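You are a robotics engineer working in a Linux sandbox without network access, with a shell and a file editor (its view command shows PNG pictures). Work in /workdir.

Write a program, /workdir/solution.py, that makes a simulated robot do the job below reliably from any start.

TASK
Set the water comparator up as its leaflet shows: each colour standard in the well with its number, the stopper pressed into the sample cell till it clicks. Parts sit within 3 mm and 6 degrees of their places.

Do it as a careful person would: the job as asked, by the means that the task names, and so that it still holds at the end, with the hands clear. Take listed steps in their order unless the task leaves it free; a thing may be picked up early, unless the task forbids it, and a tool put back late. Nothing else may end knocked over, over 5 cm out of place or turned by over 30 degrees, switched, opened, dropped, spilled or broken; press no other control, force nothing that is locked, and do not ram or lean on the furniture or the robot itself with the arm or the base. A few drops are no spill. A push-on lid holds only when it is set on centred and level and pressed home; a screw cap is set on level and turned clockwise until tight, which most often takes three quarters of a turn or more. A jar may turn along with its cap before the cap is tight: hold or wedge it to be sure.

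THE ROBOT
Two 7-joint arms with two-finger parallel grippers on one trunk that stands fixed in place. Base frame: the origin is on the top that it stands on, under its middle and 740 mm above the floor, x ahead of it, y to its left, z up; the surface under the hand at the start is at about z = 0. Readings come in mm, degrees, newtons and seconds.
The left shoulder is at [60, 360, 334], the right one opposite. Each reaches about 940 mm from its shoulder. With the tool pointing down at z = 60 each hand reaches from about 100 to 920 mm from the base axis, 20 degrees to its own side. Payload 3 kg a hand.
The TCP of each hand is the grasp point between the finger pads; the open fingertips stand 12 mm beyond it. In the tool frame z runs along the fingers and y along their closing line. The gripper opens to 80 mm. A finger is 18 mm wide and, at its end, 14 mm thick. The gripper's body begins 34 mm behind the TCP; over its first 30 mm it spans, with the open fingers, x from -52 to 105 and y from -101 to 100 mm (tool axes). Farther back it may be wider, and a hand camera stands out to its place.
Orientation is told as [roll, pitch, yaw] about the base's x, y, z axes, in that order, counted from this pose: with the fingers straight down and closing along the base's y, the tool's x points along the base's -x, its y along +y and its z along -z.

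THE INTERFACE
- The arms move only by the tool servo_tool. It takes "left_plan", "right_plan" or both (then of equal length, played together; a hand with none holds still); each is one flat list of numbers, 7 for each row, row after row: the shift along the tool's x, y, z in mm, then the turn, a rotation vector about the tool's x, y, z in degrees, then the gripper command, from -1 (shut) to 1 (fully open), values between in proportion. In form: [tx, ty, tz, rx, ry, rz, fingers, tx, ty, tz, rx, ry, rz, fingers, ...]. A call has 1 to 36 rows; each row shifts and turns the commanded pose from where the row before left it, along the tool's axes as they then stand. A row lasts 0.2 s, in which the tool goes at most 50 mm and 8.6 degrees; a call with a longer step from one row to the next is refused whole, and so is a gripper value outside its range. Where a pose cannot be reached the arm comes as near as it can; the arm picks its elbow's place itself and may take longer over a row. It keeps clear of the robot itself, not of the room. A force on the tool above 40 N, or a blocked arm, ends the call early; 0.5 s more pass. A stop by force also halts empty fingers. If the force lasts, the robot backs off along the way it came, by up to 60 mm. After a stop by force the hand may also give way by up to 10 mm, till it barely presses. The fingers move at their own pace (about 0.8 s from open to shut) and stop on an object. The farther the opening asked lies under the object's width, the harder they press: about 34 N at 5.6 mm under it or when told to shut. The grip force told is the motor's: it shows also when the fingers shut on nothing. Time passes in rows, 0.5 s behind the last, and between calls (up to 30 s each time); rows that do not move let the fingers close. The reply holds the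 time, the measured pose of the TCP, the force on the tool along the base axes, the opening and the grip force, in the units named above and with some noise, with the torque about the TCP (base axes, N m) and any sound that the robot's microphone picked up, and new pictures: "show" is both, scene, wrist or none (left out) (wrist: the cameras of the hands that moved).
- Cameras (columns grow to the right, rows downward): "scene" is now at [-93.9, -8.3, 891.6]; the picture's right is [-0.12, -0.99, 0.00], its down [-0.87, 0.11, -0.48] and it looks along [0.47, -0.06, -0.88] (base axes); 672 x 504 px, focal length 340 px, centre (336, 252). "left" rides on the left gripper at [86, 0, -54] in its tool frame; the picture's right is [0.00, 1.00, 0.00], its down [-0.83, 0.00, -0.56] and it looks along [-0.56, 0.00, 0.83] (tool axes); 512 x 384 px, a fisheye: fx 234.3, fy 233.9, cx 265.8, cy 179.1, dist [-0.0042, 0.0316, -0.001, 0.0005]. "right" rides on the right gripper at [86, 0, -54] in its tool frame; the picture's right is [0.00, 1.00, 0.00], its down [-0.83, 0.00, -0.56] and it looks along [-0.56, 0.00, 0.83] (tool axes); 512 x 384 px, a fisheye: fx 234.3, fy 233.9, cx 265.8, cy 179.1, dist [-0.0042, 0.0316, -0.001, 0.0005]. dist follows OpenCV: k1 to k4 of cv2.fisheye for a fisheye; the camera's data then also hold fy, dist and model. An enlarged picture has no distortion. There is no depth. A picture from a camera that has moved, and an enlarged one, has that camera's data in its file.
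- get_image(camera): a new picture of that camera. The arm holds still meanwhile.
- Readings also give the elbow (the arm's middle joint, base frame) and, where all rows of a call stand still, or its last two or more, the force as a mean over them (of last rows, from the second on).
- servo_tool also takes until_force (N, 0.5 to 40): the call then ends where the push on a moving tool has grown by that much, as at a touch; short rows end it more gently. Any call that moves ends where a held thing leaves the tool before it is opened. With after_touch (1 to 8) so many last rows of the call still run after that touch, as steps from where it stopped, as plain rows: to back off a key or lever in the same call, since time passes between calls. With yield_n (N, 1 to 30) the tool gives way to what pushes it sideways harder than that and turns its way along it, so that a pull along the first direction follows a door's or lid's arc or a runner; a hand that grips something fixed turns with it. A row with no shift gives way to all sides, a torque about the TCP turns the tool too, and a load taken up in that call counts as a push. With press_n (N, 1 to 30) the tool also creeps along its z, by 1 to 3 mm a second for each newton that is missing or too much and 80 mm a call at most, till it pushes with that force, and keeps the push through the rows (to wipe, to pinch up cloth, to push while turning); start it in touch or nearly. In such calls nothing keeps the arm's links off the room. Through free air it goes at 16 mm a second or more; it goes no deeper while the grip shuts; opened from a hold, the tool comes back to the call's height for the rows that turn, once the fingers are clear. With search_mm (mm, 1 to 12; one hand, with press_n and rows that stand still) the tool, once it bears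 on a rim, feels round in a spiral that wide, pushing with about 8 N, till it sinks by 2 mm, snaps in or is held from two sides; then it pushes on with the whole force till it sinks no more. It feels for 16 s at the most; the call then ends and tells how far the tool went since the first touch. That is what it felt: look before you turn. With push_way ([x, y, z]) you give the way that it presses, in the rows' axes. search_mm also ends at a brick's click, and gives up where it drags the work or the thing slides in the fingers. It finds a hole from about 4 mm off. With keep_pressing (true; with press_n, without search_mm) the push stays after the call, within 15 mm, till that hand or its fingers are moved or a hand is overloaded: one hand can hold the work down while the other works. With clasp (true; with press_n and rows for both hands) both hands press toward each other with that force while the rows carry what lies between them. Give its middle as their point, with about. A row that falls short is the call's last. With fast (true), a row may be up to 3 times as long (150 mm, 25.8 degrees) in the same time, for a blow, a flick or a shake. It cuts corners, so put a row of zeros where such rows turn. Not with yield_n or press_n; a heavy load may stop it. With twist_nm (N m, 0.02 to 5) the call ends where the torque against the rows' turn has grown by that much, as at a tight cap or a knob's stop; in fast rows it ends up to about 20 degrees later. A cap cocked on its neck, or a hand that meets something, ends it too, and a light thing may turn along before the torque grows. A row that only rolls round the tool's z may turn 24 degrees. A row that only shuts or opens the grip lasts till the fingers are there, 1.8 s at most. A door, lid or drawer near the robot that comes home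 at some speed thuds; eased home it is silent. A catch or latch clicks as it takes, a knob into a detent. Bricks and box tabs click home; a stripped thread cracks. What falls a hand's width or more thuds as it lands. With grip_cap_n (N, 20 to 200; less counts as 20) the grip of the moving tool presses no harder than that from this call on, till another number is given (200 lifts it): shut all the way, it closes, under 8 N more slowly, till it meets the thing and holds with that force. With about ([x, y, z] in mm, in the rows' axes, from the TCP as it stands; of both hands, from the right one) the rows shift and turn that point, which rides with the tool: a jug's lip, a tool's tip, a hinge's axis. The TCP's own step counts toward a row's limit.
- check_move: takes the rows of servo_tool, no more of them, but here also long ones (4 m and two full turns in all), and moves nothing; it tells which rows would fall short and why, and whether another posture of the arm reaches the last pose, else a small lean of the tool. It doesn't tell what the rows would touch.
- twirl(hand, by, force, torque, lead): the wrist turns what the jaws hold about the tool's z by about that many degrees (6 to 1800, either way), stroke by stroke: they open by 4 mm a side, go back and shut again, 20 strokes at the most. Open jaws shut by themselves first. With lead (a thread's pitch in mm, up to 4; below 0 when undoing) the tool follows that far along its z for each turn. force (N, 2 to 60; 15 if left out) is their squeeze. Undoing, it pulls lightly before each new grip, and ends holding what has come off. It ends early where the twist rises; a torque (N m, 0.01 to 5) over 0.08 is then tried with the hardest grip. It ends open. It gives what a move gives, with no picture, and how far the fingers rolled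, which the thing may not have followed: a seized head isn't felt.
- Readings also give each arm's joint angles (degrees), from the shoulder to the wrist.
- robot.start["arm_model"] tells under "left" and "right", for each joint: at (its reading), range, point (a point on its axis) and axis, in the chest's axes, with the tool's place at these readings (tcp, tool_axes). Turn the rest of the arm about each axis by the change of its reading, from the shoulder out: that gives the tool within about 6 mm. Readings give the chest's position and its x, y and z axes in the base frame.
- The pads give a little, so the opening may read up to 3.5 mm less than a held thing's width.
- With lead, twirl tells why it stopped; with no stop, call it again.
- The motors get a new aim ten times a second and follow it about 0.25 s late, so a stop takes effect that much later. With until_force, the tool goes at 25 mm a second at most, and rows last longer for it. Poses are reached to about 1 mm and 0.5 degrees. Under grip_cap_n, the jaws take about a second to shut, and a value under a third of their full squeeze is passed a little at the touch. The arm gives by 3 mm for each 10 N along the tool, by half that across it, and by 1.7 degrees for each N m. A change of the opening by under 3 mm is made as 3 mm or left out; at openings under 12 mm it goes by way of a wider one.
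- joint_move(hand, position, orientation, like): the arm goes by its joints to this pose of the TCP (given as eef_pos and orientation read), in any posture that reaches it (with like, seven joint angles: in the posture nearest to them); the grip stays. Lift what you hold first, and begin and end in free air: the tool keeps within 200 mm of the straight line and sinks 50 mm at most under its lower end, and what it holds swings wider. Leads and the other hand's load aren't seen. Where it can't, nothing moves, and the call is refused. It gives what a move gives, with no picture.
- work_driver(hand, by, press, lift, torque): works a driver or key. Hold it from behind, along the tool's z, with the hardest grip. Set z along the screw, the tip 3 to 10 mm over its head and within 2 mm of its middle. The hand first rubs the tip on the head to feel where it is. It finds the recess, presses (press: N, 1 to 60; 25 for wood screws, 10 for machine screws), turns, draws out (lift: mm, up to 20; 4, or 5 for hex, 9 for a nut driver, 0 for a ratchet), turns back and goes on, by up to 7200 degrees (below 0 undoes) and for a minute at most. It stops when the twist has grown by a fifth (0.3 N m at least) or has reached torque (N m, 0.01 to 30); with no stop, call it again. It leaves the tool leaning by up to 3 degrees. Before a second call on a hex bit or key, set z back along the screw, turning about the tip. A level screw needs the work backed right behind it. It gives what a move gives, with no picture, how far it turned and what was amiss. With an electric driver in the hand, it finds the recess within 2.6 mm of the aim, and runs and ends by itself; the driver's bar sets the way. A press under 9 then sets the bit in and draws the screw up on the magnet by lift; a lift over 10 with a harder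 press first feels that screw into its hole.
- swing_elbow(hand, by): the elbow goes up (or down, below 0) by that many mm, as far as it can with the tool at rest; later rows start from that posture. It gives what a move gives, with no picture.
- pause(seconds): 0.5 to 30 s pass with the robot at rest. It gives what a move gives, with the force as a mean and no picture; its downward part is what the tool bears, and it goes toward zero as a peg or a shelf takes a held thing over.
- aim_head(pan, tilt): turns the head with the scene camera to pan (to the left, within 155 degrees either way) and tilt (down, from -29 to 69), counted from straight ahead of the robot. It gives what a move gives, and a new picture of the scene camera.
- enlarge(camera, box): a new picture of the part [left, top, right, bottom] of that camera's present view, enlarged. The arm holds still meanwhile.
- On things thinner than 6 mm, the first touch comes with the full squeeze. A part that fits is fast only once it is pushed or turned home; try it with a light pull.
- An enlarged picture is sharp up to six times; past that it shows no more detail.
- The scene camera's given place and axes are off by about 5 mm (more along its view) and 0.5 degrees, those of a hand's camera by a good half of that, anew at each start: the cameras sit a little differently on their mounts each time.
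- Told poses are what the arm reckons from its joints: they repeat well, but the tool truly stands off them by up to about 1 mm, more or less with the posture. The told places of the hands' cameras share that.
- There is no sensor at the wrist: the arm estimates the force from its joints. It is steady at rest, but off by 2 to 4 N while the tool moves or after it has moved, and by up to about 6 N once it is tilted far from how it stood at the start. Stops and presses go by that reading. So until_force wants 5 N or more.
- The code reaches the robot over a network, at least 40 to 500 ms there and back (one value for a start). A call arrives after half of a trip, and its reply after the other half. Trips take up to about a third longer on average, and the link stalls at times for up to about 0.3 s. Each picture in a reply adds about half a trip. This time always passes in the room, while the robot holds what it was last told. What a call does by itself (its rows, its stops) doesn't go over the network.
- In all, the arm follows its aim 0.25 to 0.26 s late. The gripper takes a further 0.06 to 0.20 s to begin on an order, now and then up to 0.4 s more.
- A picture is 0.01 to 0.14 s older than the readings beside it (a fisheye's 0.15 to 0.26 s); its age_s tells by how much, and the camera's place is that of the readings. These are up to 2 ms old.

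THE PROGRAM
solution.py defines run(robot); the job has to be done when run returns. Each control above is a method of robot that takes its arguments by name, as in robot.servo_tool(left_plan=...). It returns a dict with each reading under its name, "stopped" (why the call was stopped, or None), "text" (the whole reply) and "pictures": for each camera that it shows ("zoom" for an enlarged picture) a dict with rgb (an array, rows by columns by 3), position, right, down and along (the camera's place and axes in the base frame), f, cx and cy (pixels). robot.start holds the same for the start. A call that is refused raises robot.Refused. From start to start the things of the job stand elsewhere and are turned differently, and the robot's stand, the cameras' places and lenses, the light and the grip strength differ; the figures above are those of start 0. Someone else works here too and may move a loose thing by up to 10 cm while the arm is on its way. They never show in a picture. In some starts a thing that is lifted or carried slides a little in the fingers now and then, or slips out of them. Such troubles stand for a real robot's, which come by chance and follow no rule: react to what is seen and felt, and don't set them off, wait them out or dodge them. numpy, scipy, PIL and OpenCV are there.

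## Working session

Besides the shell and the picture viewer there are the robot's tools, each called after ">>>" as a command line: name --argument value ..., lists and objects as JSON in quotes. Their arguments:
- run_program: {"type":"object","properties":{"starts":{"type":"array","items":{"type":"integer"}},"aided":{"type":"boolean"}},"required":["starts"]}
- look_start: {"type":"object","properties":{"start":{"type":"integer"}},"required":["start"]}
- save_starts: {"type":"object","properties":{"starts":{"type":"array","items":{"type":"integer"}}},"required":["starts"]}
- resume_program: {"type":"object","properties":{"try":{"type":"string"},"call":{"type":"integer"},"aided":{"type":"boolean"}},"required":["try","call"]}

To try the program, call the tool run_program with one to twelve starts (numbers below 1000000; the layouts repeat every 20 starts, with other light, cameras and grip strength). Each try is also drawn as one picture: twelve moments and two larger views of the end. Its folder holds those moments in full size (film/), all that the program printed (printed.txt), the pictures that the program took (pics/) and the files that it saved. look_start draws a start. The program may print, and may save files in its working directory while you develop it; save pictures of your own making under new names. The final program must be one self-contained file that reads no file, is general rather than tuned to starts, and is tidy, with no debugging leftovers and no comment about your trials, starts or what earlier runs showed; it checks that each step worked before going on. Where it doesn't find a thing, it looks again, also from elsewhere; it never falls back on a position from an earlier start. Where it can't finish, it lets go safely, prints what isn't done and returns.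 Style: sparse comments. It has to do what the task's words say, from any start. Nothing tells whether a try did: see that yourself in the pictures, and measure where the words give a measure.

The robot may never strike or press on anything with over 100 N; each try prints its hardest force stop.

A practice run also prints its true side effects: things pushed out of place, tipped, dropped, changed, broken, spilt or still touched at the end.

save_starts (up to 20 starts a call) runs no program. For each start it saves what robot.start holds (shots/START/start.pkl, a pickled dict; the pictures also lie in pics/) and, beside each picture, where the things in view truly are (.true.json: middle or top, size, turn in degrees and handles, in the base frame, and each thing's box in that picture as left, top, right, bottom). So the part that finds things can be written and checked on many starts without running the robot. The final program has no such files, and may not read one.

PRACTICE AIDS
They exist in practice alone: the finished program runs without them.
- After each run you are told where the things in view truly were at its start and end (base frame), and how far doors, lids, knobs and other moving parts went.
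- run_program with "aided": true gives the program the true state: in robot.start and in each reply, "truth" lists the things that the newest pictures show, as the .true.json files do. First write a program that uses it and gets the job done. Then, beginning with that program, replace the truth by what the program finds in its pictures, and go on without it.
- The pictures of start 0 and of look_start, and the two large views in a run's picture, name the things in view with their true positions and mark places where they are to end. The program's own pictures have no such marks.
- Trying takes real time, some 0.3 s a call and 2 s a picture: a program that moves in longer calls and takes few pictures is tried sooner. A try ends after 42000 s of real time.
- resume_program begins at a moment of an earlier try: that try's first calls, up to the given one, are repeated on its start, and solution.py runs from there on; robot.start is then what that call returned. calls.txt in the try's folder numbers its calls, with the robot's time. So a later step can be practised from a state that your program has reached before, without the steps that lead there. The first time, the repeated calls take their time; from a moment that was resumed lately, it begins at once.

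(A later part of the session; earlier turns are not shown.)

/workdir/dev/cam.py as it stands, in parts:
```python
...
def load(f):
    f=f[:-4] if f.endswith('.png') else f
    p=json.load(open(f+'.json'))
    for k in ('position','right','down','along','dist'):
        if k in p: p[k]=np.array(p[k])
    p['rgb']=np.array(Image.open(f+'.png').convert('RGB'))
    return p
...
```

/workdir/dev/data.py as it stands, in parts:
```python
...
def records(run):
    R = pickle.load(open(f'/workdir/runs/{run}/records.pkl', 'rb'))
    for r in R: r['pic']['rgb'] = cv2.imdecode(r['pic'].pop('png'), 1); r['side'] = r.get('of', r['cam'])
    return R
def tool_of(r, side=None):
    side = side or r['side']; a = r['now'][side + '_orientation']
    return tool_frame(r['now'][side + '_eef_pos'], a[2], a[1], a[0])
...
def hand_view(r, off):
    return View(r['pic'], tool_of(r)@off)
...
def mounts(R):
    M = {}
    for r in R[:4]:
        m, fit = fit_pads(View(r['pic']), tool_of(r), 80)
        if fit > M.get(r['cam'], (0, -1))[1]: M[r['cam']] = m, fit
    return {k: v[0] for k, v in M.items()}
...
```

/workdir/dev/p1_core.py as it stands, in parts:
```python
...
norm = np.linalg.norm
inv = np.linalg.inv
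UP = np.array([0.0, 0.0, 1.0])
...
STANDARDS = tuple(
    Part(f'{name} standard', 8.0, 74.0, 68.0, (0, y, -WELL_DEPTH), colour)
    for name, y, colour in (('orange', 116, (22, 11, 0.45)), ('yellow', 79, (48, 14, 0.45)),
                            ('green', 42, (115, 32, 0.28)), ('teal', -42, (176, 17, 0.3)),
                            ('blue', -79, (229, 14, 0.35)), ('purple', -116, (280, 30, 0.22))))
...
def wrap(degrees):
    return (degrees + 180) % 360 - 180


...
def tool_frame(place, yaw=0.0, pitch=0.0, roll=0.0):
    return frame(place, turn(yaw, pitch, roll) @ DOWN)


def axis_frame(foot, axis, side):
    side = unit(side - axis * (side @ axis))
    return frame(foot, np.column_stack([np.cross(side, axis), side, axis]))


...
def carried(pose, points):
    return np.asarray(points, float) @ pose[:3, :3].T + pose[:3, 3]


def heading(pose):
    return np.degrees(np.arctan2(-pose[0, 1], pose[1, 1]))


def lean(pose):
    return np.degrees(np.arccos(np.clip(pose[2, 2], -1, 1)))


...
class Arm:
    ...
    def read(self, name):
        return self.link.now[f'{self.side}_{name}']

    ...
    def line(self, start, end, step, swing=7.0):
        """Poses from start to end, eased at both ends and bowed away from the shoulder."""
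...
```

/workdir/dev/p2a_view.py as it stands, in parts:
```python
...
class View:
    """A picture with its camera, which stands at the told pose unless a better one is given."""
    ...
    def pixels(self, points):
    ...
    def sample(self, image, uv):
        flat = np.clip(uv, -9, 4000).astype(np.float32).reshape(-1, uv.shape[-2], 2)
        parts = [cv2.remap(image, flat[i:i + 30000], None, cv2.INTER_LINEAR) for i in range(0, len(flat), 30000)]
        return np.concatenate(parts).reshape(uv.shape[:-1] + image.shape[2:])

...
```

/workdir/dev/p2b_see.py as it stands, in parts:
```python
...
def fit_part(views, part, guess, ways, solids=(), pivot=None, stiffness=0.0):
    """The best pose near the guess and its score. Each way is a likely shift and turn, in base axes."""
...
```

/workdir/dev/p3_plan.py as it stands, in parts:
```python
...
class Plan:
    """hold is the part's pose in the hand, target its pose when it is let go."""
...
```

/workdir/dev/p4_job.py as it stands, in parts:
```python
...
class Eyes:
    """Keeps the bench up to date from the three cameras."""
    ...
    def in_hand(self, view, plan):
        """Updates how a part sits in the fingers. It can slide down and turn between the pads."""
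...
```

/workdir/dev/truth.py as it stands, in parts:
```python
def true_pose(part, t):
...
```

```bash
cd /workdir; cat dev/p3_plan.py; cat dev/ed.py
```

```text
# ---------------------------------------------------------------- planning

@dataclass
class Plan:
    """hold is the part's pose in the hand, target its pose when it is let go."""
    arm: Arm
    part: Part
    pick: np.ndarray
    width: float
    opening: float
    hold: np.ndarray
    target: np.ndarray

    @property
    def place(self):
        return self.target @ inv(self.hold)

    @property
    def edgewise(self):
        return self.part is SCREEN and self.width == SCREEN.height

    @property
    def far_end(self):
        """The end of a long part's x that the arm doesn't hide at the target: 1 or -1."""
        return np.sign(self.target[1, 0]) * -self.arm.sign


def plate_grasps(part, pose):
    """Ways to take a plate: by its faces at the upper edge, or off its middle by the two long edges."""
    half = frame((0, 0, part.height / 2))
    for flip in (turn(), turn(180), turn(0, 180), turn(0, 0, 180)):
        twin = pose @ half @ frame(axes=flip) @ inv(half)
        if twin[2, 2] > 0.6:
            for x in range(-75, 76, 25):
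                yield abs(x) / 12, twin @ frame((x, 0, part.grip_height), DOWN), twin, 2 * part.radius
        if twin[2, 1] > 0.6:
            for x in (-88, -70, -50, 50, 70, 88):
                yield abs(x) / 30, twin @ frame((x, 4, part.height / 2), turn(0, 0, 90)), twin, part.height


def grasps(part, pose):
    """Ways to take a part: (cost, tool pose, the part's frame turned to the jaws, width between them)."""
    if part.length:
        yield from plate_grasps(part, pose)
        return
    axis, foot = pose[:3, 2], pose[:3, 3]
    bearing = np.degrees(np.arctan2(axis[1], axis[0]))
    if abs(axis[2]) > 0.98:
        yaws, pitches = np.arange(-180, 180, 15), (0, -12, 12, -25, 25, 35, 45)
    else:
        yaws, pitches = bearing + np.array([0, 180]), (0, -10, -20, -27, 10, 20, 30, 37, 44)
    if axis[2] > 0.8:
        heights = [part.grip_height]
    elif part is STOPPER:
        heights = [7.0 if axis[2] < -0.8 else 17.0]
    else:
        heights = [part.height - 12, part.height / 2, 12]
    for yaw in yaws:
        turned = axis_frame(foot, axis, turn(yaw)[:, 1])
        for pitch in pitches:
            for rank, height in enumerate(heights):
                cost = (pitch / 20) ** 2 + 0.6 * (pitch != 0) + 2 * rank
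                yield cost, tool_frame(foot + height * axis, yaw, pitch), turned, 2 * part.radius
    if abs(axis[2]) < 0.2:
        turned = axis_frame(foot, axis, turn(bearing)[:, 1])
        for yaw, pitch in product((bearing - 90, bearing + 90), (0, -15, 15, -28, 28)):
            yield 6 + (pitch / 20) ** 2, tool_frame(middle(part, pose), yaw, pitch), turned, part.height


class Planner:
    def __init__(self, arms, bench):
        self.arms, self.bench = arms, bench

    def robot_solids(self):
        return [s for arm in self.arms for s in arm.body()] + [rod(frame(), 75, 120), rod(frame(), 45, 900)]

    def room(self):
        return self.bench.ground() + self.bench.fixtures()

    def seats(self, part):
        """Targets, as (cost, pose), that seat a part; best with the hand's camera over the labels."""
        if part.length:
            return [(0, spun(self.bench.seat(part), yaw)) for yaw in (0, 180)]
        return [((yaw / 45) ** 2, spun(self.bench.seat(part), yaw))
                for yaw in range(-180, 180, 15)]

    def spots(self, part, near, tilts):
        """Targets that leave a part on a free, even stretch of the bench, leaning by one of these angles."""
        places = self.bench.places((-190, -330), (110, 330), 10)
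        room = np.min([d(places + 15 * UP) for d in self.bench.obstacles(but=(part,)) + self.robot_solids()], 0)
        even = [self.bench.floor(places + 30 * turn(yaw)[:, 0]) == places[:, 2] for yaw in range(0, 360, 45)]
        costs = norm(places - near, axis=1) / 120 + np.maximum(0, 70 - room) / 12 + 2 * (places[:, 2] < BOARD_TOP)
        costs[(room < 42) | ~np.all(even, 0)] = np.inf
        targets = []
        for _ in range(4):
            best = costs.argmin()
            if not np.isfinite(costs[best]):
                break
            for tilt in tilts:
                cost, place = costs[best] + abs((tilt + 45) % 90 - 45) / 8, places[best] + 3 * UP
                targets += [(cost, shifted(resting(part, tilt, yaw), place)) for yaw in range(0, 360, 30)]
            costs[norm(places - places[best], axis=1) < 110] = np.inf
        return targets

    def free(self, part, pose, opening, margin):
        """Whether the hand can come down to this pose."""
        solids = self.bench.obstacles(but=(part,)) + self.robot_solids()
        return all(clearance(carried(above(pose, rise), hand_skin(round(opening))), solids) > margin
                   for rise in (0, 15, 35, 60))

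    def lowered(self, pose, opening):
        """The pose, raised so that the hand stays off what the part lies on; None if the pads miss it then."""
        skin = carried(pose, hand_skin(round(opening)))
        below = self.bench.floor(skin)
        below[below > pose[2, 3]] = BOARD_TOP
        rise = max(0.0, 1.5 + (below - skin[:, 2]).max()) / np.hypot(*pose[:2, 1])
        return above(pose, rise) if rise < 9.5 else None

    def fits(self, part, place, width):
        skin = carried(place, hand_skin(round(min(width + 7, 80))))
        solids = self.bench.obstacles(but=(part, CELL) if part is STOPPER else (part,)) + self.robot_solids()
        return clearance(skin, solids) > 2 and clearance(skin, self.bench.ground()) > 1

    def options(self, arm, ways, targets, twist_cost):
        """(cost, way's number, target's number) for all pairs that the arm reaches."""
        def strains(poses, rise):
            both = [shifted(pose, up * UP) for pose in poses for up in (0, rise)]
            return arm.strain(both, self.room()).reshape(-1, 2).max(1)

        pairs, places = [], {}
        ends = np.array([pose for _, pose in targets])
        for index, ((cost, pick, turned, _), strain) in enumerate(zip(ways, strains([w[1] for w in ways], 90))):
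            if not np.isfinite(strain):
                continue
            grasp = inv(turned) @ pick
            for number, place in enumerate(ends @ grasp):
                if place[2, 2] < -0.3 and abs(place[2, 1]) < 0.3:
                    key = number, round(grasp[0, 3]), tuple(np.round(grasp[2, :3], 2))
                    places.setdefault(key, place)
                    twist = abs(wrap(heading(place) - heading(pick)))
                    extra = targets[number][0] + (place[2, 2] + 1) * 3 + twist * twist_cost
                    pairs.append((cost + strain + extra, key, index, number))
        strain = dict(zip(places, strains(places.values(), 80))) if places else {}
        return [(cost + strain[key], index, number) for cost, key, index, number in pairs if np.isfinite(strain[key])]

    def plans(self, part, pose, targets):
        """Ways to take the part and bring it to one of the targets, the easiest first."""
        ways = list(grasps(part, pose))
        twist_cost = 0.5 if part.length or (part in STANDARDS and lean(pose) < 10) else 0.008
        options = sorted(((*option, arm) for arm in self.arms if targets
                          for option in self.options(arm, ways, targets, twist_cost)), key=lambda o: o[0])
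        given = set()
        for slack, margin, sight, dearer in ((18, 6, 0.8, 8), (12, 3, 0.8, 12), (7, 1, 0.6, 1e3), (7, 1, 0.2, 1e3)):
            picks, places = {}, {}
            for cost, index, number, arm in options:
                _, pick, turned, width = ways[index]
                opening = min(width + slack, 80)
                if cost > options[0][0] + dearer:
                    break
                if index not in picks:
                    pick = self.lowered(pick, opening)
                    good = pick is not None and self.free(part, pick, opening, margin)
                    good = good and self.bench.exposed(part, pose, carried(above(pick, HOVER), CAMERA)) > sight
                    picks[index] = pick if good else None
                way = index, arm, *(targets[number][1][:2, 3] // 60), (heading(targets[number][1]) + 45) // 90
                if picks[index] is None or way in given:
                    continue
                plan = Plan(arm, part, picks[index], width, opening, inv(picks[index]) @ turned, targets[number][1])
                key = number, tuple(np.round(plan.hold[:3, 2:], 1).ravel())
                if key not in places:
                    places[key] = self.fits(part, plan.place, width)
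                if places[key]:
                    given.add(way)
                    yield plan

    def moves(self, part, pose):
        """Plans that bring a part nearer to its seat: into it, else upright, else to where it can be stood up."""
        near, upright = middle(part, pose), (0, -14, 14, -26, 26) if part is STOPPER else (0,)
        if lean(pose) < 10 or part.length:
            yield from islice(self.plans(part, pose, self.seats(part)), 12)
        if part.length:
            yield from self.plans(part, pose, [(0, shifted(resting(part, 90, yaw), MEETING)) for yaw in (0, 180)])
            return
        yield from islice(self.plans(part, pose, self.spots(part, near, upright)), 20)
        verdicts = {}

        def handy(plan):
            key = plan.target.tobytes()
            if key not in verdicts:
                verdicts[key] = lean(plan.target) > 135 or self.can_raise(part, plan.target, upright)
            return verdicts[key]
        for tilts in ((112, -112), (180,)) if lean(pose) > 135 else ((90, -90), (112, -112)):
            spots = [spot for spot in self.spots(part, near, tilts) if norm(middle(part, spot[1]) - near) > 40]
            yield from islice(filter(handy, self.plans(part, pose, spots)), 8)

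    def can_raise(self, part, pose, tilts):
        axis = unit(pose[:3, 2] * (1, 1, 0))
        centre = middle(part, pose) * (1, 1, 0)
        centre[2] = self.bench.floor(centre)[0] + part.radius
        lying = axis_frame(centre - axis * part.height / 2, axis, np.cross(UP, axis))
        return next(self.plans(part, lying, self.spots(part, centre, tilts)), None) is not None

    def drags(self, pose):
        """(shift, tool poses) for a fingertip to draw the lying screen to where it can be taken."""
        centre = middle(SCREEN, pose)
        lying = shifted(resting(SCREEN, 90, np.degrees(np.angle(pose[:2, 0] @ (1, 1j)))), centre * (1, 1, 0))
        for shift in (length * turn(yaw)[:, 0] for length in (30, 60, 100, 140) for yaw in range(0, 360, 15)):
            end = shifted(lying, shift + self.bench.floor(centre + shift)[0] * UP)
            way = np.vstack([carried(end, part_skin(SCREEN)) - share * shift for share in (0, 0.3, 0.6)])
            if clearance(way, self.bench.obstacles(but=(SCREEN,))) > -3 and next(self.moves(SCREEN, end), None):
                tools = [tool_frame(centre + 14 * UP, yaw) for yaw in range(-180, 180, 15)]
                yield shift, [tool for tool in tools
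                              if all(self.free(SCREEN, shifted(tool, share * shift), 0, 3) for share in (0, 0.5, 1))]

    def refuge(self, plan):
        """Where a held part can be put down: on a free spot, else where it came from."""
        part, held = plan.part, plan.arm.pose @ plan.hold
        if part.length:
            spots = [(0, self.bench.board @ frame((70, 0, BOARD_TOP + 3), turn(yaw))) for yaw in (-90, 90)]
        else:
            spots = self.spots(part, held[:3, 3], (0,) if lean(held) < 45 else (90, -90))
        for _, target in sorted(spots, key=lambda spot: spot[0] + angle_between(spot[1], held) / 20):
            place = target @ inv(plan.hold)
            if self.fits(part, place, plan.width) and np.isfinite(plan.arm.strain([place], self.room())[0]):
                return target
        return plan.pick @ plan.hold

    def route(self, arm, goal):
        """Up, across as low as is safe, and down."""
        start, skin = arm.pose, arm.skin()[::2]
        solids = self.bench.obstacles(but=(arm.load.part,) if arm.load else ()) + self.bench.ground()
        for level in np.arange(min(start[2, 3], goal[2, 3]), 380, 10):
            ends = [shifted(pose, max(0, level - pose[2, 3]) * UP) for pose in (start, goal)]
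            if all(clearance(carried(pose, skin), solids) > 12 for pose in [ends[0]] + arm.line(*ends, 15, 10)):
                return [pose for pose, end in zip(ends, (start, goal)) if pose[2, 3] > end[2, 3] + 0.5] + [goal]
        raise Trouble('there is no clear way for the hand')
def sub(path, old, new):
    path = '/workdir/dev/' + path
    s = open(path).read()
    assert s.count(old) == 1, (path, old[:70], s.count(old))
    open(path, 'w').write(s.replace(old, new))
def between(path, start, end, new):
    path = '/workdir/dev/' + path
    s = open(path).read()
    assert s.count(start) == 1, (path, start, s.count(start))
    a = s.index(start); b = s.index(end, a + len(start)) if end else len(s)
    open(path, 'w').write(s[:a] + new + s[b:])
```

```bash
cd /workdir; for s in 210 201 209 213; do echo == $s; grep '===' runs/022_start$s/log.txt | cut -c1-130; done; grep -A9 '=== yellow' runs/022_start210/log.txt | cut -c1-200;  grep -A9 '=== green' runs/022_start201/log.txt | cut -c1-200; cat dev/show.py
```

```text
== 210
  [8] choose === sample cell w24 left [-15.  12.   0.] > [-15.  12.] slack 18.0 to [304.8 100.4  54.2] lean 0 #32 
  [13] choose === stopper w24 left [-105.   12.    0.] > [-15.  12.] slack 18.0 to [303.3 100.2  86.2] lean 0 #47 
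  [17] choose === orange standard w16 right [30.  0.  0.] > [30.  0.] slack 18.0 to [303.9 216.3  60. ] lean 0 #69 
  [21] choose === yellow standard w16 right [0. 0. 0.] > [-0.  0.] slack 18.0 to [304.9 179.3  59.8] lean 0 #83 
  [25] choose === green standard w16 right [0. 0. 0.] > [-0.  0.] slack 18.0 to [304.8 142.3  60. ] lean 0 #98 
  [29] choose === teal standard w16 right [0. 0. 0.] > [-0.  0.] slack 18.0 to [304.1  58.1  60. ] lean 0 #112 
  [33] choose === blue standard w16 right [ 15. -12.   0.] > [ 15. -12.] slack 18.0 to [304.3  21.   60.4] lean 0 #126 
  [37] choose === purple standard w16 right [15.  0.  0.] > [15.  0.] slack 18.0 to [304.  -15.6  61. ] lean 0 #140 
  [41] choose === opal screen w4 right [90.  0.  0.] > [90.  0.] slack 18.0 to [345.3 100.   58.6] lean 0 #152 
== 201
  [8] choose === sample cell w24 left [0. 0. 0.] > [0. 0.] slack 18.0 to [305.3   1.1  54.4] lean 0 #24 
  [12] choose === stopper w24 left [0. 0. 0.] > [0. 0.] slack 18.0 to [305.1   1.   86.5] lean 0 #38 
  [16] choose === orange standard w16 right [0. 0. 0.] > [0. 0.] slack 18.0 to [305.  116.9  60. ] lean 0 #60 
  [20] choose === yellow standard w16 right [0. 0. 0.] > [0. 0.] slack 18.0 to [303.8  78.6  60.8] lean 0 #74 
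  [24] choose === green standard w16 right [0. 0. 0.] > [0. 0.] slack 18.0 to [303.5  41.4  60.7] lean 0 #87 
  [28] choose === teal standard w16 right [0. 0. 0.] > [0. 0.] slack 18.0 to [303.8 -42.7  60.4] lean 0 #101 
  [32] choose === blue standard w16 right [ 0. 12.  0.] > [ 0. 12.] slack 18.0 to [304.1 -79.6  59.7] lean 0 #115 
  [36] choose === purple standard w16 right [ 0. 12.  0.] > [ 0. 12.] slack 18.0 to [ 303.8 -116.3   59.9] lean 0 #129 
  [40] choose === opal screen w4 left [-90.   0.   0.] > [-90.   0.] slack 18.0 to [344.2  -0.4  57.7] lean 0 #153 
== 209
  [8] choose === sample cell w24 left [ 0. 12.  0.] > [-0. 12.] slack 18.0 to [304.1   0.3  54.1] lean 0 #24 
  [12] choose === stopper w24 left [0. 0. 0.] > [-0.  0.] slack 18.0 to [304.    0.3  86.4] lean 0 #36 
  [16] choose === stopper w24 left [0. 0. 0.] > [-0.  0.] slack 18.0 to [304.    0.3  86.4] lean 0 #46 
  [20] choose === orange standard w16 right [0. 0. 0.] > [-0.  0.] slack 18.0 to [304.4 116.3  59.7] lean 0 #70 
  [24] choose === yellow standard w16 right [0. 0. 0.] > [0. 0.] slack 18.0 to [303.9  78.8  60.7] lean 0 #84 
  [28] choose === green standard w16 right [0. 0. 0.] > [0. 0.] slack 18.0 to [303.9  41.6  60.6] lean 0 #98 
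  [32] choose === teal standard w16 right [0. 0. 0.] > [0. 0.] slack 18.0 to [304.1 -42.4  60.5] lean 0 #112 
  [36] choose === blue standard w16 right [ 0. 12.  0.] > [ 0. 12.] slack 18.0 to [304.1 -79.1  60. ] lean 0 #129 
  [40] choose === purple standard w16 right [-15.  12.   0.] > [-15.  12.] slack 18.0 to [ 304.1 -116.3   60. ] lean 0 #141 
  [44] choose === opal screen w4 left [-90.   0.   0.] > [-90.   0.] slack 18.0 to [343.9  -0.3  57.8] lean 0 #163 
== 213
  [11] choose === sample cell w24 left [-174.    0.    0.] > [-240.    0.] slack 18.0 to [ 247.6 -210.7   27. ] lean 90 #30 
  [17] choose === sample cell w24 left [-61. -20.   0.] > [60. 70.] slack 12.0 to [ 248.  -320.7   46. ] lean 0 #49 
  [23] choose === sample cell w24 left [-30.  25.  -0.] > [-15.  25.] slack 18.0 to [303.9   0.5  54.1] lean 0 #68 
  [27] choose === stopper w24 left [0. 0. 0.] > [0. 0.] slack 18.0 to [303.3   0.5  86.6] lean 0 #83 
  [31] choose === orange standard w16 right [0. 0. 0.] > [0. 0.] slack 18.0 to [303.7 116.8  60.1] lean 0 #105 
  [35] choose === yellow standard w16 right [45.  0.  0.] > [45.  0.] slack 18.0 to [304.   79.4  59.8] lean 0 #119 
  [39] choose === green standard w16 right [0. 0. 0.] > [-0.  0.] slack 18.0 to [303.6  42.5  60.6] lean 0 #132 
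  [43] choose === teal standard w16 right [0. 0. 0.] > [-0.  0.] slack 18.0 to [303.8 -41.4  60.5] lean 0 #146 
  [47] choose === blue standard w16 right [ 0. 12.  0.] > [-0. 12.] slack 18.0 to [303.7 -78.6  60.8] lean 0 #158 
  [51] choose === purple standard w16 right [-15.  12.   0.] > [-15.  12.] slack 18.0 to [ 303.4 -115.6   60.8] lean 0 #170 
  [55] choose === opal screen w4 left [-90.   0.   0.] > [-90.   0.] slack 18.0 to [344.5   0.4  59.1] lean 0 #194 
  [21] choose === yellow standard w16 right [0. 0. 0.] > [-0.  0.] slack 18.0 to [304.9 179.3  59.8] lean 0 #83 
  [22] search yellow standard [293. 395.  49.] lean 0 fit 1.09 err [1. 0. 0.] ax 0 
      #86 servo_tool 193.4 right [293.1, 395.4, 81.4] F [-0.3, 0.0, 1.6] w 34.2 
      #88 servo_tool 195.7 right [293.0, 394.2, 80.0] F [1.1, -1.3, 0.9] w 15.5 
  [24] block [304.6 100.3  51. ] -0.28 
  [24] in_hand moved [-0.5 -0.1  1.7] 0.4deg err [ 1.1  0.2 -1.5] ax 1
      #94 servo_tool 212.3 right [305.2, 179.6, 92.4] F [0.6, -2.5, 1.3] w 15.0 ['stopped in row 19 (right hand): the force on the tool changed by as much as was asked; the commanded pose now ']
  [24] sink height -0.2 
      #95 servo_tool 213.4 right [305.2, 179.6, 92.4] F [0.7, -2.3, 0.7] w 23.0 
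  [25] check yellow standard [-0.   0.2 -0.3] done True 
  [24] choose === green standard w16 right [0. 0. 0.] > [0. 0.] slack 18.0 to [303.5  41.4  60.7] lean 0 #87 
  [25] search green standard [366.6 198.5  49. ] lean 0 fit 1.08 err [-0.4 -0.5  0. ] ax 0 
      #90 servo_tool 184.1 right [366.4, 198.5, 79.5] F [2.2, -0.3, 0.1] w 34.4 
      #92 servo_tool 186.4 right [366.6, 198.3, 80.6] F [1.8, -0.5, -0.7] w 15.3 
  [27] block [303.8  -0.7  51.4] 0.07 
  [27] in_hand moved [-0.7 -0.1  0.7] 0.4deg err [ 0.5 -0.7 -0.6] ax 0
      #98 servo_tool 201.1 right [303.2, 41.2, 93.0] F [2.3, -0.1, -0.6] w 15.1 ['stopped in row 19 (right hand): the force on the tool changed by as much as was asked; the commanded pose now ']
  [27] sink height 0.2 
      #99 servo_tool 202.6 right [303.2, 41.2, 92.9] F [2.3, -0.4, -0.8] w 23.1 
  [28] check green standard [0. 0. 0.] done True 
exec(open('/workdir/dev/data.py').read())
run=sys.argv[1]; R=records(run)
idx=[int(a) for a in sys.argv[2:]]
ims=[]
for i in idx:
    im=np.ascontiguousarray(R[i]['pic']['rgb']); cv2.putText(im,str(i),(5,20),0,0.7,(255,255,0),2); ims.append(im)
sheet(ims,cols=2 if len(ims)<=4 else 3,w=512 if len(ims)<=4 else 448)
```

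```bash
cd /workdir; python3 dev/show.py 022_start210 22 23 24 25; ls runs/022_start210 runs/022_start210/film
```

```text
runs/022_start210:
calls.txt
film
film.png
log.txt
pics
printed.txt
records.pkl
solution.py

runs/022_start210/film:
00_0s.png
01_21s.png
02_48s.png
03_72s.png
04_97s.png
05_116s.png
06_149s.png
07_181s.png
08_235s.png
09_297s.png
10_348s.png
11_388s.png
```

View /workdir/pics/a.png

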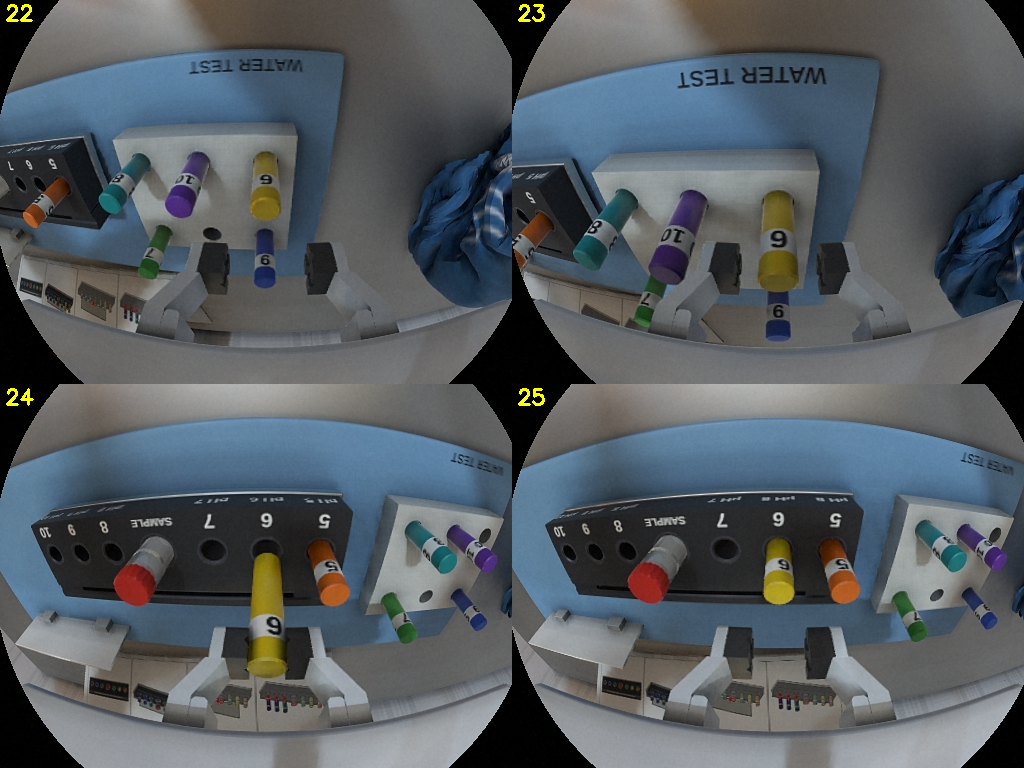

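View /workdir/runs/022_start210/film.png

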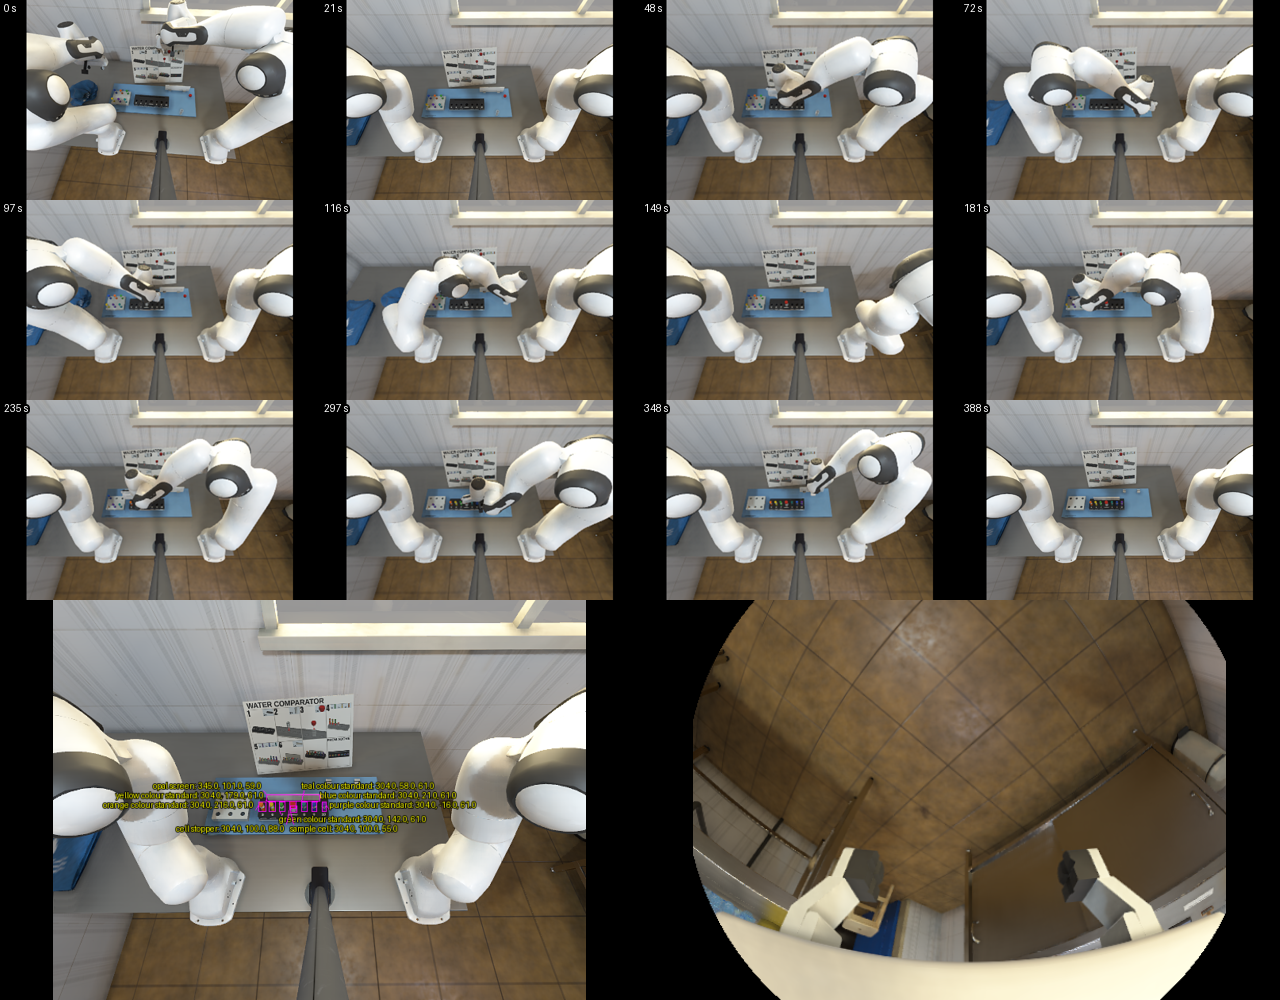

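```bash
cd /workdir; cat dev/data.py; cat > dev/t37.py <<'E'
exec(open('/workdir/dev/data.py').read())
import glob,os,pickle
rows=[]
for d in sorted(glob.glob('/workdir/runs/022_*')+glob.glob('/workdir/runs/016_*')+glob.glob('/workdir/runs/018_*')+glob.glob('/workdir/runs/020_*')):
    try: R=pickle.load(open(d+'/records.pkl','rb'))
    except Exception as e: continue
    for part in STANDARDS:
        prev=None
        for i,r in enumerate(R):
            t=r['truth'].get(part.name)
            if not t or r['cam'] not in('left','right'): continue
            s=r['cam']; n=r['now']; ro,pi,ya=n[s+'_orientation']; T=tool_frame(n[s+'_eef_pos'],ya,pi,ro)
            P=true_pose(part,t); rel=carried(inv(T),carried(P,(0,0,68)))
            w=n[s+'_grip_width']
            if norm(rel)<8 and w>20: prev=(rel,t['yaw'],w,ya,pi)
            elif prev is not None and w<18 and norm(rel)<12:
                rows.append((os.path.basename(d),part.name[:6],*prev[0],prev[2],prev[3],prev[4],w,wrap(t['yaw']-prev[1]-(ya-prev[3])),*rel)); prev=None
rows.sort(key=lambda r:-abs(r[9]))
print(len(rows), sum(abs(r[9])>5 for r in rows))
for r in rows[:45]+rows[45::12]: print(r[0],r[1],' '.join(f'{v:6.1f}' for v in r[2:]))
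E
python3 dev/t37.py
```

```text
import pickle, glob, json, time, sys
for _f in ('p1_core','p2a_view','p2b_see','p3_plan','truth'):
    try: exec(open(f'/workdir/dev/{_f}.py').read())
    except FileNotFoundError: pass
def records(run):
    R = pickle.load(open(f'/workdir/runs/{run}/records.pkl', 'rb'))
    for r in R: r['pic']['rgb'] = cv2.imdecode(r['pic'].pop('png'), 1); r['side'] = r.get('of', r['cam'])
    return R
def tool_of(r, side=None):
    side = side or r['side']; a = r['now'][side + '_orientation']
    return tool_frame(r['now'][side + '_eef_pos'], a[2], a[1], a[0])
RUNS = sorted(d.split('/')[-2] for d in glob.glob('/workdir/runs/*/records.pkl') if d.split('/')[-2][:3] in ('009', '010'))
def draw(view, pts, im=None, col=(0, 255, 0), k=1):
    if im is None: im = cv2.resize(view.rgb, None, fx=k, fy=k, interpolation=cv2.INTER_CUBIC)
    for u, v in (view.pixels(np.asarray(pts, float).reshape(-1, 3)) + 0.5) * k - 0.5:
        if abs(u) < 9000 and abs(v) < 9000: cv2.circle(im, (int(round(u * 8)), int(round(v * 8))), 8, col, -1, cv2.LINE_AA, 3)
    return im
def sheet(ims, cols=3, w=448, out='/workdir/pics/a.png'):
    ims = [cv2.resize(i, (w, w * 3 // 4), interpolation=cv2.INTER_AREA) for i in ims]
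    ims += [np.zeros_like(ims[0])] * (-len(ims) % cols)
    cv2.imwrite(out, np.vstack([np.hstack(ims[i:i + cols]) for i in range(0, len(ims), cols)])[..., ::-1])
np.set_printoptions(suppress=True,linewidth=200,precision=2)
def shot(s):
    S=pickle.load(open(f'/workdir/shots/{s}/start.pkl','rb'))
    T=[t for c in ['scene','left','right'] for t in json.load(open(f'/workdir/shots/{s}/pics/000_{c}.true.json'))['things']]
    return S,T
def hand_view(r, off):
    return View(r['pic'], tool_of(r)@off)
def offsets(R):
    return {r['cam']:fit_pads(View(r['pic']),tool_of(r),80)[0] for r in R if r['tag']=='fingers' and r['cam']!='zoom'}
def mosaic(R,i=0):
    views=[View(r['pic']) for r in R[i:i+4]]; b=Bench(); from_truth(b,R[i]['truth'].values()); c=b.board[:2,3]
    return top_view(views,c-(260,540),c+(190,540),1/1.3), b
exec(open('/workdir/dev/p4_job.py').read())
def mounts(R):
    M = {}
    for r in R[:4]:
        m, fit = fit_pads(View(r['pic']), tool_of(r), 80)
        if fit > M.get(r['cam'], (0, -1))[1]: M[r['cam']] = m, fit
    return {k: v[0] for k, v in M.items()}
def bench_of(r):
    b = Bench(); from_truth(b, r['truth'].values()); return b
216 11
022_start210 yellow    1.1   -0.4    1.4   34.2   -0.3    0.1   15.0  -21.0    1.9   -0.1    0.1
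016_start24 green    -0.6    0.1    0.1   34.3    0.3   -0.2   15.0   17.4   -0.6    0.1   -0.1
022_start201 green    -0.6    0.5   -0.5   34.4    0.0   -0.3   15.1   17.0   -0.2    0.6    0.8
016_start25 blue s    0.4   -0.2   -0.4   34.5    0.0    0.0   15.5  -15.0   -0.3    0.4    0.7
022_start209 blue s   -0.2    0.3   -0.6   34.2    0.3   11.6   15.4   15.0   -0.5    0.3    1.1
018_start59 blue s    0.1    0.2    0.7   34.3    0.2   12.1   15.6  -14.5    0.4   -0.2    0.7
018_start43 orange    0.9    0.3   -0.2   34.4   -0.2    0.1   15.4   13.9    1.6    0.1    0.2
022_start213 teal s   -0.1    0.3   -0.6   34.4   -0.2   -0.3   15.2  -12.1   -0.2    0.2    0.2
022_start209 yellow   -0.6    0.2   -0.5   34.4   -0.1    0.0   15.4   11.5    1.1    0.0    0.1
018_start43 teal s    1.1   -0.7    0.2   34.4    0.3   11.8   15.4   10.4    1.1   -0.5   -0.1
022_start210 teal s    0.9    1.4   -0.0   34.2    0.1   -0.1   15.2   -7.6    1.1   -0.3    0.5
016_start25 orange    0.2    0.1   -0.1   33.5   -0.1    0.1   15.9   -1.1    1.8    1.1    0.2
018_start41 green     0.0   -0.2   -0.2   34.4    0.2    0.0   15.5    1.1    0.9   -0.4    0.4
022_start209 purple    0.5   -0.5    0.8   34.2  -15.1   11.9   16.2   -1.1    0.1    0.0   -0.5
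016_start22 yellow    1.3   -0.2   -0.1   34.3    0.1   -0.1   15.6    1.0    0.8    0.2    0.4
016_start29 yellow    0.1   -0.6   -0.2   34.3    0.1    0.0   15.5    1.0    1.2    0.5   -0.1
018_start40 teal s   -0.0    0.4   -0.0   33.6    0.3    0.1   15.4    1.0    0.6    0.6    0.4
018_start46 orange    1.1    0.0   -0.1   33.9    0.1    0.0   15.7    1.0    0.2   -0.2   -0.2
020_start113 orange    0.7   -0.5   -0.2   34.2    0.1    0.0   15.7    1.0    1.4    0.2    0.2
020_start113 purple    1.5   -0.2    0.1   34.4   45.1   12.0   16.4    1.0    0.0    0.6   -0.2
016_start32 blue s    0.0   -0.7    0.4   34.5  -14.9   12.1   16.2   -0.9    0.5   -0.8   -0.4
016_start35 orange    0.1    0.2   -0.9   33.9    0.1    0.1   15.2    0.9   -0.2    0.1   -0.1
018_start40 green     0.6    0.4    1.0   34.3   -0.1    0.2   15.7   -0.9   -0.0    0.1   -0.6
018_start41 yellow   -0.0   -0.4    1.0   34.4    0.1    0.2   15.5    0.9    0.2   -0.3   -0.0
020_start105 purple    0.8    1.0    0.6   34.6    0.2   -0.1   15.6    0.9    0.5    1.5    0.1
022_start209 teal s   -0.2   -0.2   -0.4   34.2    0.2   -0.4   15.2    0.9   -0.2    0.0    0.8
018_start46 yellow    0.4    1.0   -0.3   33.6    0.2   -0.3   15.4    0.8    1.1    0.4    0.0
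016_start33 orange   -0.0   -0.1    0.3   34.6    0.3    0.4   16.5    0.6   -0.4    0.7   -0.9
016_start33 blue s    0.6    0.0    0.5   34.3    0.2   12.1   15.5    0.6    0.9   -0.1   -0.1
018_start50 yellow    0.4   -0.8    0.1   34.3  -29.9   11.9   15.4   -0.6    0.7    0.4   -0.2
020_start103 purple    0.1   -0.1    0.2   34.5  -15.1   25.0   16.2   -0.6   -0.3   -0.1   -0.5
020_start106 blue s    0.5    0.3    1.0   34.4  -15.0   24.8   15.4    0.6    1.2   -0.3    0.3
022_start206 yellow    0.9   -0.2    0.5   34.4   -0.1   -0.1   15.6   -0.6    0.8   -0.1    0.3
022_start206 blue s    0.4    0.7   -0.2   34.4  -14.7   25.0   16.0    0.6    0.3   -0.8    0.0
022_start213 purple   -0.8    0.4   -0.1   34.4  -14.9   11.8   16.0   -0.6    0.1    0.5    0.0
016_start22 blue s    1.1    0.4    0.1   34.3   -0.3   12.1   15.6   -0.5    0.1    0.1    0.0
016_start24 orange    0.3   -0.1    0.0   33.9   -0.3    0.1   15.4   -0.5    0.0   -0.1   -0.3
016_start32 yellow    1.2    0.6   -0.3   34.5    0.0   -0.2   16.5    0.5    0.7    0.2   -0.5
016_start34 orange    0.2   -0.2   -0.1   33.7   -0.4    0.0   15.6   -0.5   -0.0    0.2    0.1
016_start34 green    -0.4   -0.1   -0.4   34.3   -0.1   -0.2   15.6   -0.5   -0.1   -0.5   -0.1
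016_start34 teal s   -0.3    0.4    0.1   34.3   -0.3   -0.1   15.6   -0.5    0.4   -0.4    0.0
016_start34 blue s    0.2    0.1    0.4   34.3   30.1    0.0   16.3    0.5   -0.1    0.6   -0.7
016_start34 purple   -0.4   -0.3   -0.3   34.3   -0.1   12.0   15.6   -0.5    0.6    0.1   -0.2
016_start35 yellow   -0.4    0.5   -0.1   33.9   -0.3    0.1   15.2   -0.5   -1.9    0.1    0.4
016_start35 green    -0.9    0.7    0.0   33.9   -0.3   -0.3   15.2   -0.5   -0.6    1.1   -0.5
016_start38 yellow    1.0    0.0   -0.3   34.3    0.0    0.3   16.3    0.5    0.6   -0.9   -0.5
018_start56 teal s    1.4   -0.7    0.5   34.2   -0.3   12.0   15.4   -0.5    1.1    0.3   -0.1
016_start32 orange    0.1   -0.2    0.5   33.9    0.2    0.1   16.5    0.4    1.1   -0.4   -1.1
018_start54 teal s    1.0    0.7   -0.3   34.3    0.0    0.0   15.4    0.4   -0.8    1.1   -0.4
016_start35 teal s   -0.2    1.8    0.7   33.9   -0.3    0.0   15.2   -0.3   -0.5   -0.1   -0.8
020_start113 blue s    0.3   -0.1   -0.4   34.4    0.1   11.9   15.5   -0.3    1.7   -0.9    0.8
018_start56 blue s    0.1   -0.3    0.4   34.2    0.0   -0.1   15.4   -0.2    0.4   -0.2    0.8
016_start33 teal s    1.5    0.8   -0.2   34.3   -0.1   -0.2   15.5   -0.1    1.5    0.3    0.7
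018_start57 blue s    0.1    0.3    0.0   34.5   44.9   12.2   15.2   -0.1    0.7    1.2   -0.4
020_start106 teal s    0.0    0.3   -0.1   34.3  -15.5   24.8   15.4   -0.1   -0.1    0.2   -0.4
016_start25 purple    0.5    0.2   -0.2   34.5    0.0   -0.2   15.5    0.0    1.0   -0.1    4.0
016_start37 blue s    0.5   -0.7    1.0   33.7    0.0   25.0   15.6    0.0    0.9    0.5    0.1
018_start49 orange    0.3   -0.2   -0.6   33.6    0.0   -0.2   15.7    0.0    1.5    0.1    0.3
020_start109 yellow   -0.4    0.4   -0.0   34.5    0.0   -0.3   15.6    0.0    1.1    0.3   -0.7
022_start217 green    -0.2    0.2    0.4   34.4    0.3    0.1   16.4    0.0    0.9   -0.2   -0.8
```

```bash
cd /workdir; python3 -c "
import json
d=json.load(open('shots/3/pics/000_scene.true.json'))
print({k:(v if k!='things' else len(v)) for k,v in d.items()})
for t in d['things']:
    if any(s in t['name'] for s in ('yellow','cell','screen')): print(t)
"; cat > dev/t38.py <<'E'
exec(open('/workdir/dev/data.py').read())
R=records('022_start210'); M=mounts(R)
ims=[]
for i,part in ((23,STANDARDS[1]),(24,STANDARDS[1]),(19,STANDARDS[0]),(20,STANDARDS[0]),(27,STANDARDS[2]),(28,STANDARDS[2]),(39,STANDARDS[5]),(40,STANDARDS[5])):
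    r=R[i]; v=hand_view(r,M[r['cam']]); P=true_pose(part,r['truth'][part.name])
    P,_=fit_part([v],part,P,np.diag([1,1,1,1,1,0])[:5])
    P=axis_frame(P[:3,3],P[:3,2],np.array([0,1.,0]))
    a,z=np.meshgrid(np.radians(np.arange(60,300,0.75)),np.arange(66,44,-0.15))
    im=v.sample(v.rgb,v.pixels(carried(P,np.stack([8*np.cos(a),8*np.sin(a),z],-1))))
    im=np.ascontiguousarray(im); cv2.line(im,(160,0),(160,20),(255,0,0),1); cv2.putText(im,f"{i} {r['truth'][part.name]['yaw']}",(5,15),0,0.5,(255,0,255),1); ims.append(im)
cv2.imwrite('/workdir/pics/a.png',np.vstack([np.hstack(ims[i:i+2]) for i in range(0,8,2)])[...,::-1])
E
python3 dev/t38.py
```

```text
{'time_s': 0.0, 'things': 12}
{'name': 'yellow colour standard', 'centre': [292.0, 245.0, 49.0], 'size': [16.0, 16.0, 74.0], 'yaw': -90.0, 'tilt': 0, 'foot_top_z': [12.0, 86.0], 'box': [276, 235, 283, 245]}
{'name': 'sample cell', 'centre': [226.0, -281.0, 43.0], 'size': [24.0, 24.0, 62.0], 'yaw': -61.0, 'tilt': 0, 'foot_top_z': [12.0, 74.0], 'box': [417, 264, 429, 276]}
{'name': 'opal screen', 'centre': [442.0, -250.0, 47.0], 'size': [200.0, 4.0, 70.0], 'yaw': -90.0, 'tilt': 0, 'foot_top_z': [12.0, 82.0], 'box': [385, 210, 442, 224]}
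{'name': 'cell stopper', 'centre': [409.0, -286.0, 22.0], 'size': [25.0, 25.0, 19.0], 'yaw': -134.0, 'tilt': 0, 'foot_top_z': [12.0, 31.0], 'box': [417, 225, 424, 232]}
```

View /workdir/pics/a.png

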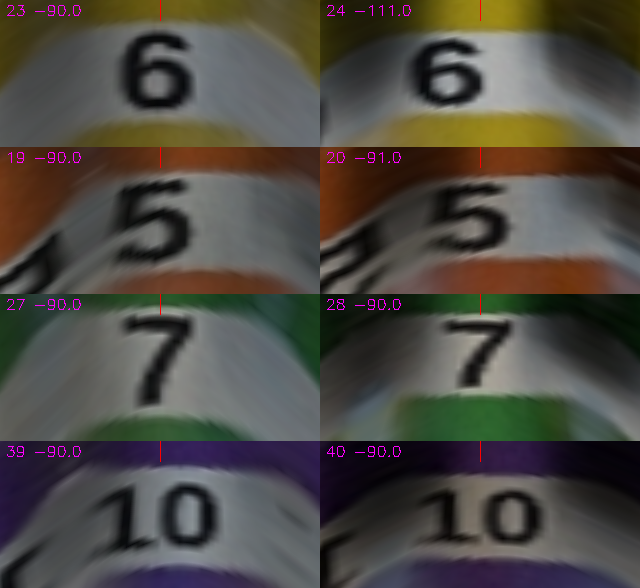

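```bash
cd /workdir
cat > dev/t39.py <<'E'
exec(open('/workdir/dev/data.py').read())
import os
cases=[]
for d in sorted(glob.glob('/workdir/runs/022_*')+glob.glob('/workdir/runs/016_*')+glob.glob('/workdir/runs/018_*')+glob.glob('/workdir/runs/020_*')+glob.glob('/workdir/runs/021_*')):
    run=os.path.basename(d)
    try: R=records(run)
    except Exception: continue
    M=mounts(R)
    for i,r in enumerate(R):
        if r['cam'] not in('left','right') or not 13<r['now'][r['cam']+'_grip_width']<18: continue
        T=tool_of(r)
        for part in STANDARDS:
            t=r['truth'].get(part.name)
            if not t: continue
            P=true_pose(part,t)
            if norm(carried(inv(T),carried(P,(0,0,68))))>12 or lean(P)>8: continue
            v=hand_view(r,M[r['cam']])
            class A: pose=T
            hold=inv(T)@axis_frame(T[:3,3]-68*UP,UP,T[:3,1])
            plan=Plan(A,part,None,16,20,hold,None)
            Eyes.in_hand(None,v,plan)
            cases.append(dict(run=run,i=i,part=part.name,pic=r['pic'],pose=v.pose,held=T@plan.hold,yaw=t['yaw']+90,tool=T))
pickle.dump(cases,open('/workdir/pics/held.pkl','wb')); print(len(cases))
E
time python3 dev/t39.py
```

```text
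278
real	1m29.152s
user	1m19.938s
sys	0m1.207s
```

```bash
cd /workdir; cat > dev/t40.py <<'E'
exec(open('/workdir/dev/data.py').read())
C=pickle.load(open('/workdir/pics/held.pkl','rb'))
def number_turn(view, pose, dbg=None):
    toward = carried(inv(pose), view.eye)
    a = np.arctan2(toward[1], toward[0]) + np.radians(np.arange(-60, 60, 2))
    wall = np.stack(np.broadcast_arrays(8 * np.cos(a), 8 * np.sin(a), np.arange(48, 63, 0.3)[:, None]), -1)
    grey = view.sample(view.rgb, view.pixels(carried(pose, wall))).min(2).astype(np.float32)
    paper = cv2.morphologyEx(grey, cv2.MORPH_CLOSE, np.ones((9, 9)))
    dark = ((paper - grey) / (paper + 15))[12:-12].max(0)
    w=np.clip(dark / dark.max() * 2.5 - 0.75, 0, 1)
    phase = np.mean(w * -np.exp(3j * a))
    if dbg is not None: dbg.append(np.vstack([grey[::-1],np.tile(w*255,(4,1))]))
    return np.degrees(np.angle(phase)) / 3, abs(phase), dark.max()
out=[];dbg=[]
for c in C:
    v=View(c['pic'],c['pose']); P=c['held']
    m,s,d=number_turn(v,P,dbg)
    true=(c['yaw']-heading(P)+60)%120-60
    out.append(((m-true+60)%120-60,true,s,d,heading(c['tool'])))
out=np.array(out)
print('err mean %.1f sd %.1f'%(out[:,0].mean(),out[:,0].std()), 'n>4',(abs(out[:,0])>4).sum(),'n>6',(abs(out[:,0])>6).sum())
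for p in STANDARDS:
    k=np.array([c['part']==p.name for c in C]); print(p.name,k.sum(),'%.1f %.1f'%(np.median(out[k,0]),out[k,0].std()),out[k,2].min(),out[k,3].min())
idx=np.argsort(-abs(out[:,0]))[:16]
for i in idx: print(C[i]['run'],C[i]['i'],C[i]['part'],out[i])
ims=[cv2.resize(dbg[i].astype(np.uint8),None,fx=3,fy=3) for i in idx]
cv2.imwrite('/workdir/pics/a.png',np.vstack([np.hstack(ims[i:i+4]) for i in range(0,16,4)]))
E
python3 dev/t40.py
```

```text
err mean -0.5 sd 3.7 n>4 31 n>6 23
orange standard 46 -1.4 0.7 0.2919453046453047 0.5824176073074341
yellow standard 48 -1.2 1.9 0.09048518712657122 0.4324324429035187
green standard 45 1.2 1.0 0.20265499289873845 0.4920634925365448
teal standard 46 -1.8 1.3 0.16929788528310025 0.5918367505073547
blue standard 46 -1.5 1.2 0.13282675498524982 0.5544554591178894
purple standard 47 2.1 7.4 0.07099443977392002 0.4225352108478546
021_start126 77 purple standard [-19.59  45.54   0.1    0.52 -45.54]
020_start113 80 purple standard [ 19.48 -44.08   0.18   0.77  45.08]
020_start106 39 purple standard [-16.67  45.2    0.08   0.72 -45.2 ]
022_start206 39 purple standard [-14.7   45.07   0.09   0.54 -45.07]
020_start117 39 purple standard [13.3  -0.06  0.16  0.76  0.06]
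016_start34 39 purple standard [12.28 -0.46  0.17  0.55  0.46]
016_start37 67 purple standard [11.21  0.22  0.08  0.5  -0.22]
018_start43 39 purple standard [11.09 -0.41  0.09  0.53  0.41]
021_start122 130 purple standard [-11.08  40.9    0.17   0.72   0.1 ]
018_start54 39 purple standard [10.32 -0.2   0.15  0.68 -0.8 ]
018_start56 23 yellow standard [-10.23  44.9    0.09   0.43 -44.9 ]
016_start24 39 purple standard [ 9.64 -0.06  0.11  0.67  0.06]
018_start56 39 purple standard [ 9.57 -0.16  0.07  0.42  0.16]
021_start136 81 purple standard [ 8.8  -0.14  0.17  0.74  0.14]
016_start32 39 purple standard [ 7.9   0.06  0.16  0.48 -0.06]
020_start109 39 purple standard [ 7.66 -0.38  0.13  0.55  0.38]
```

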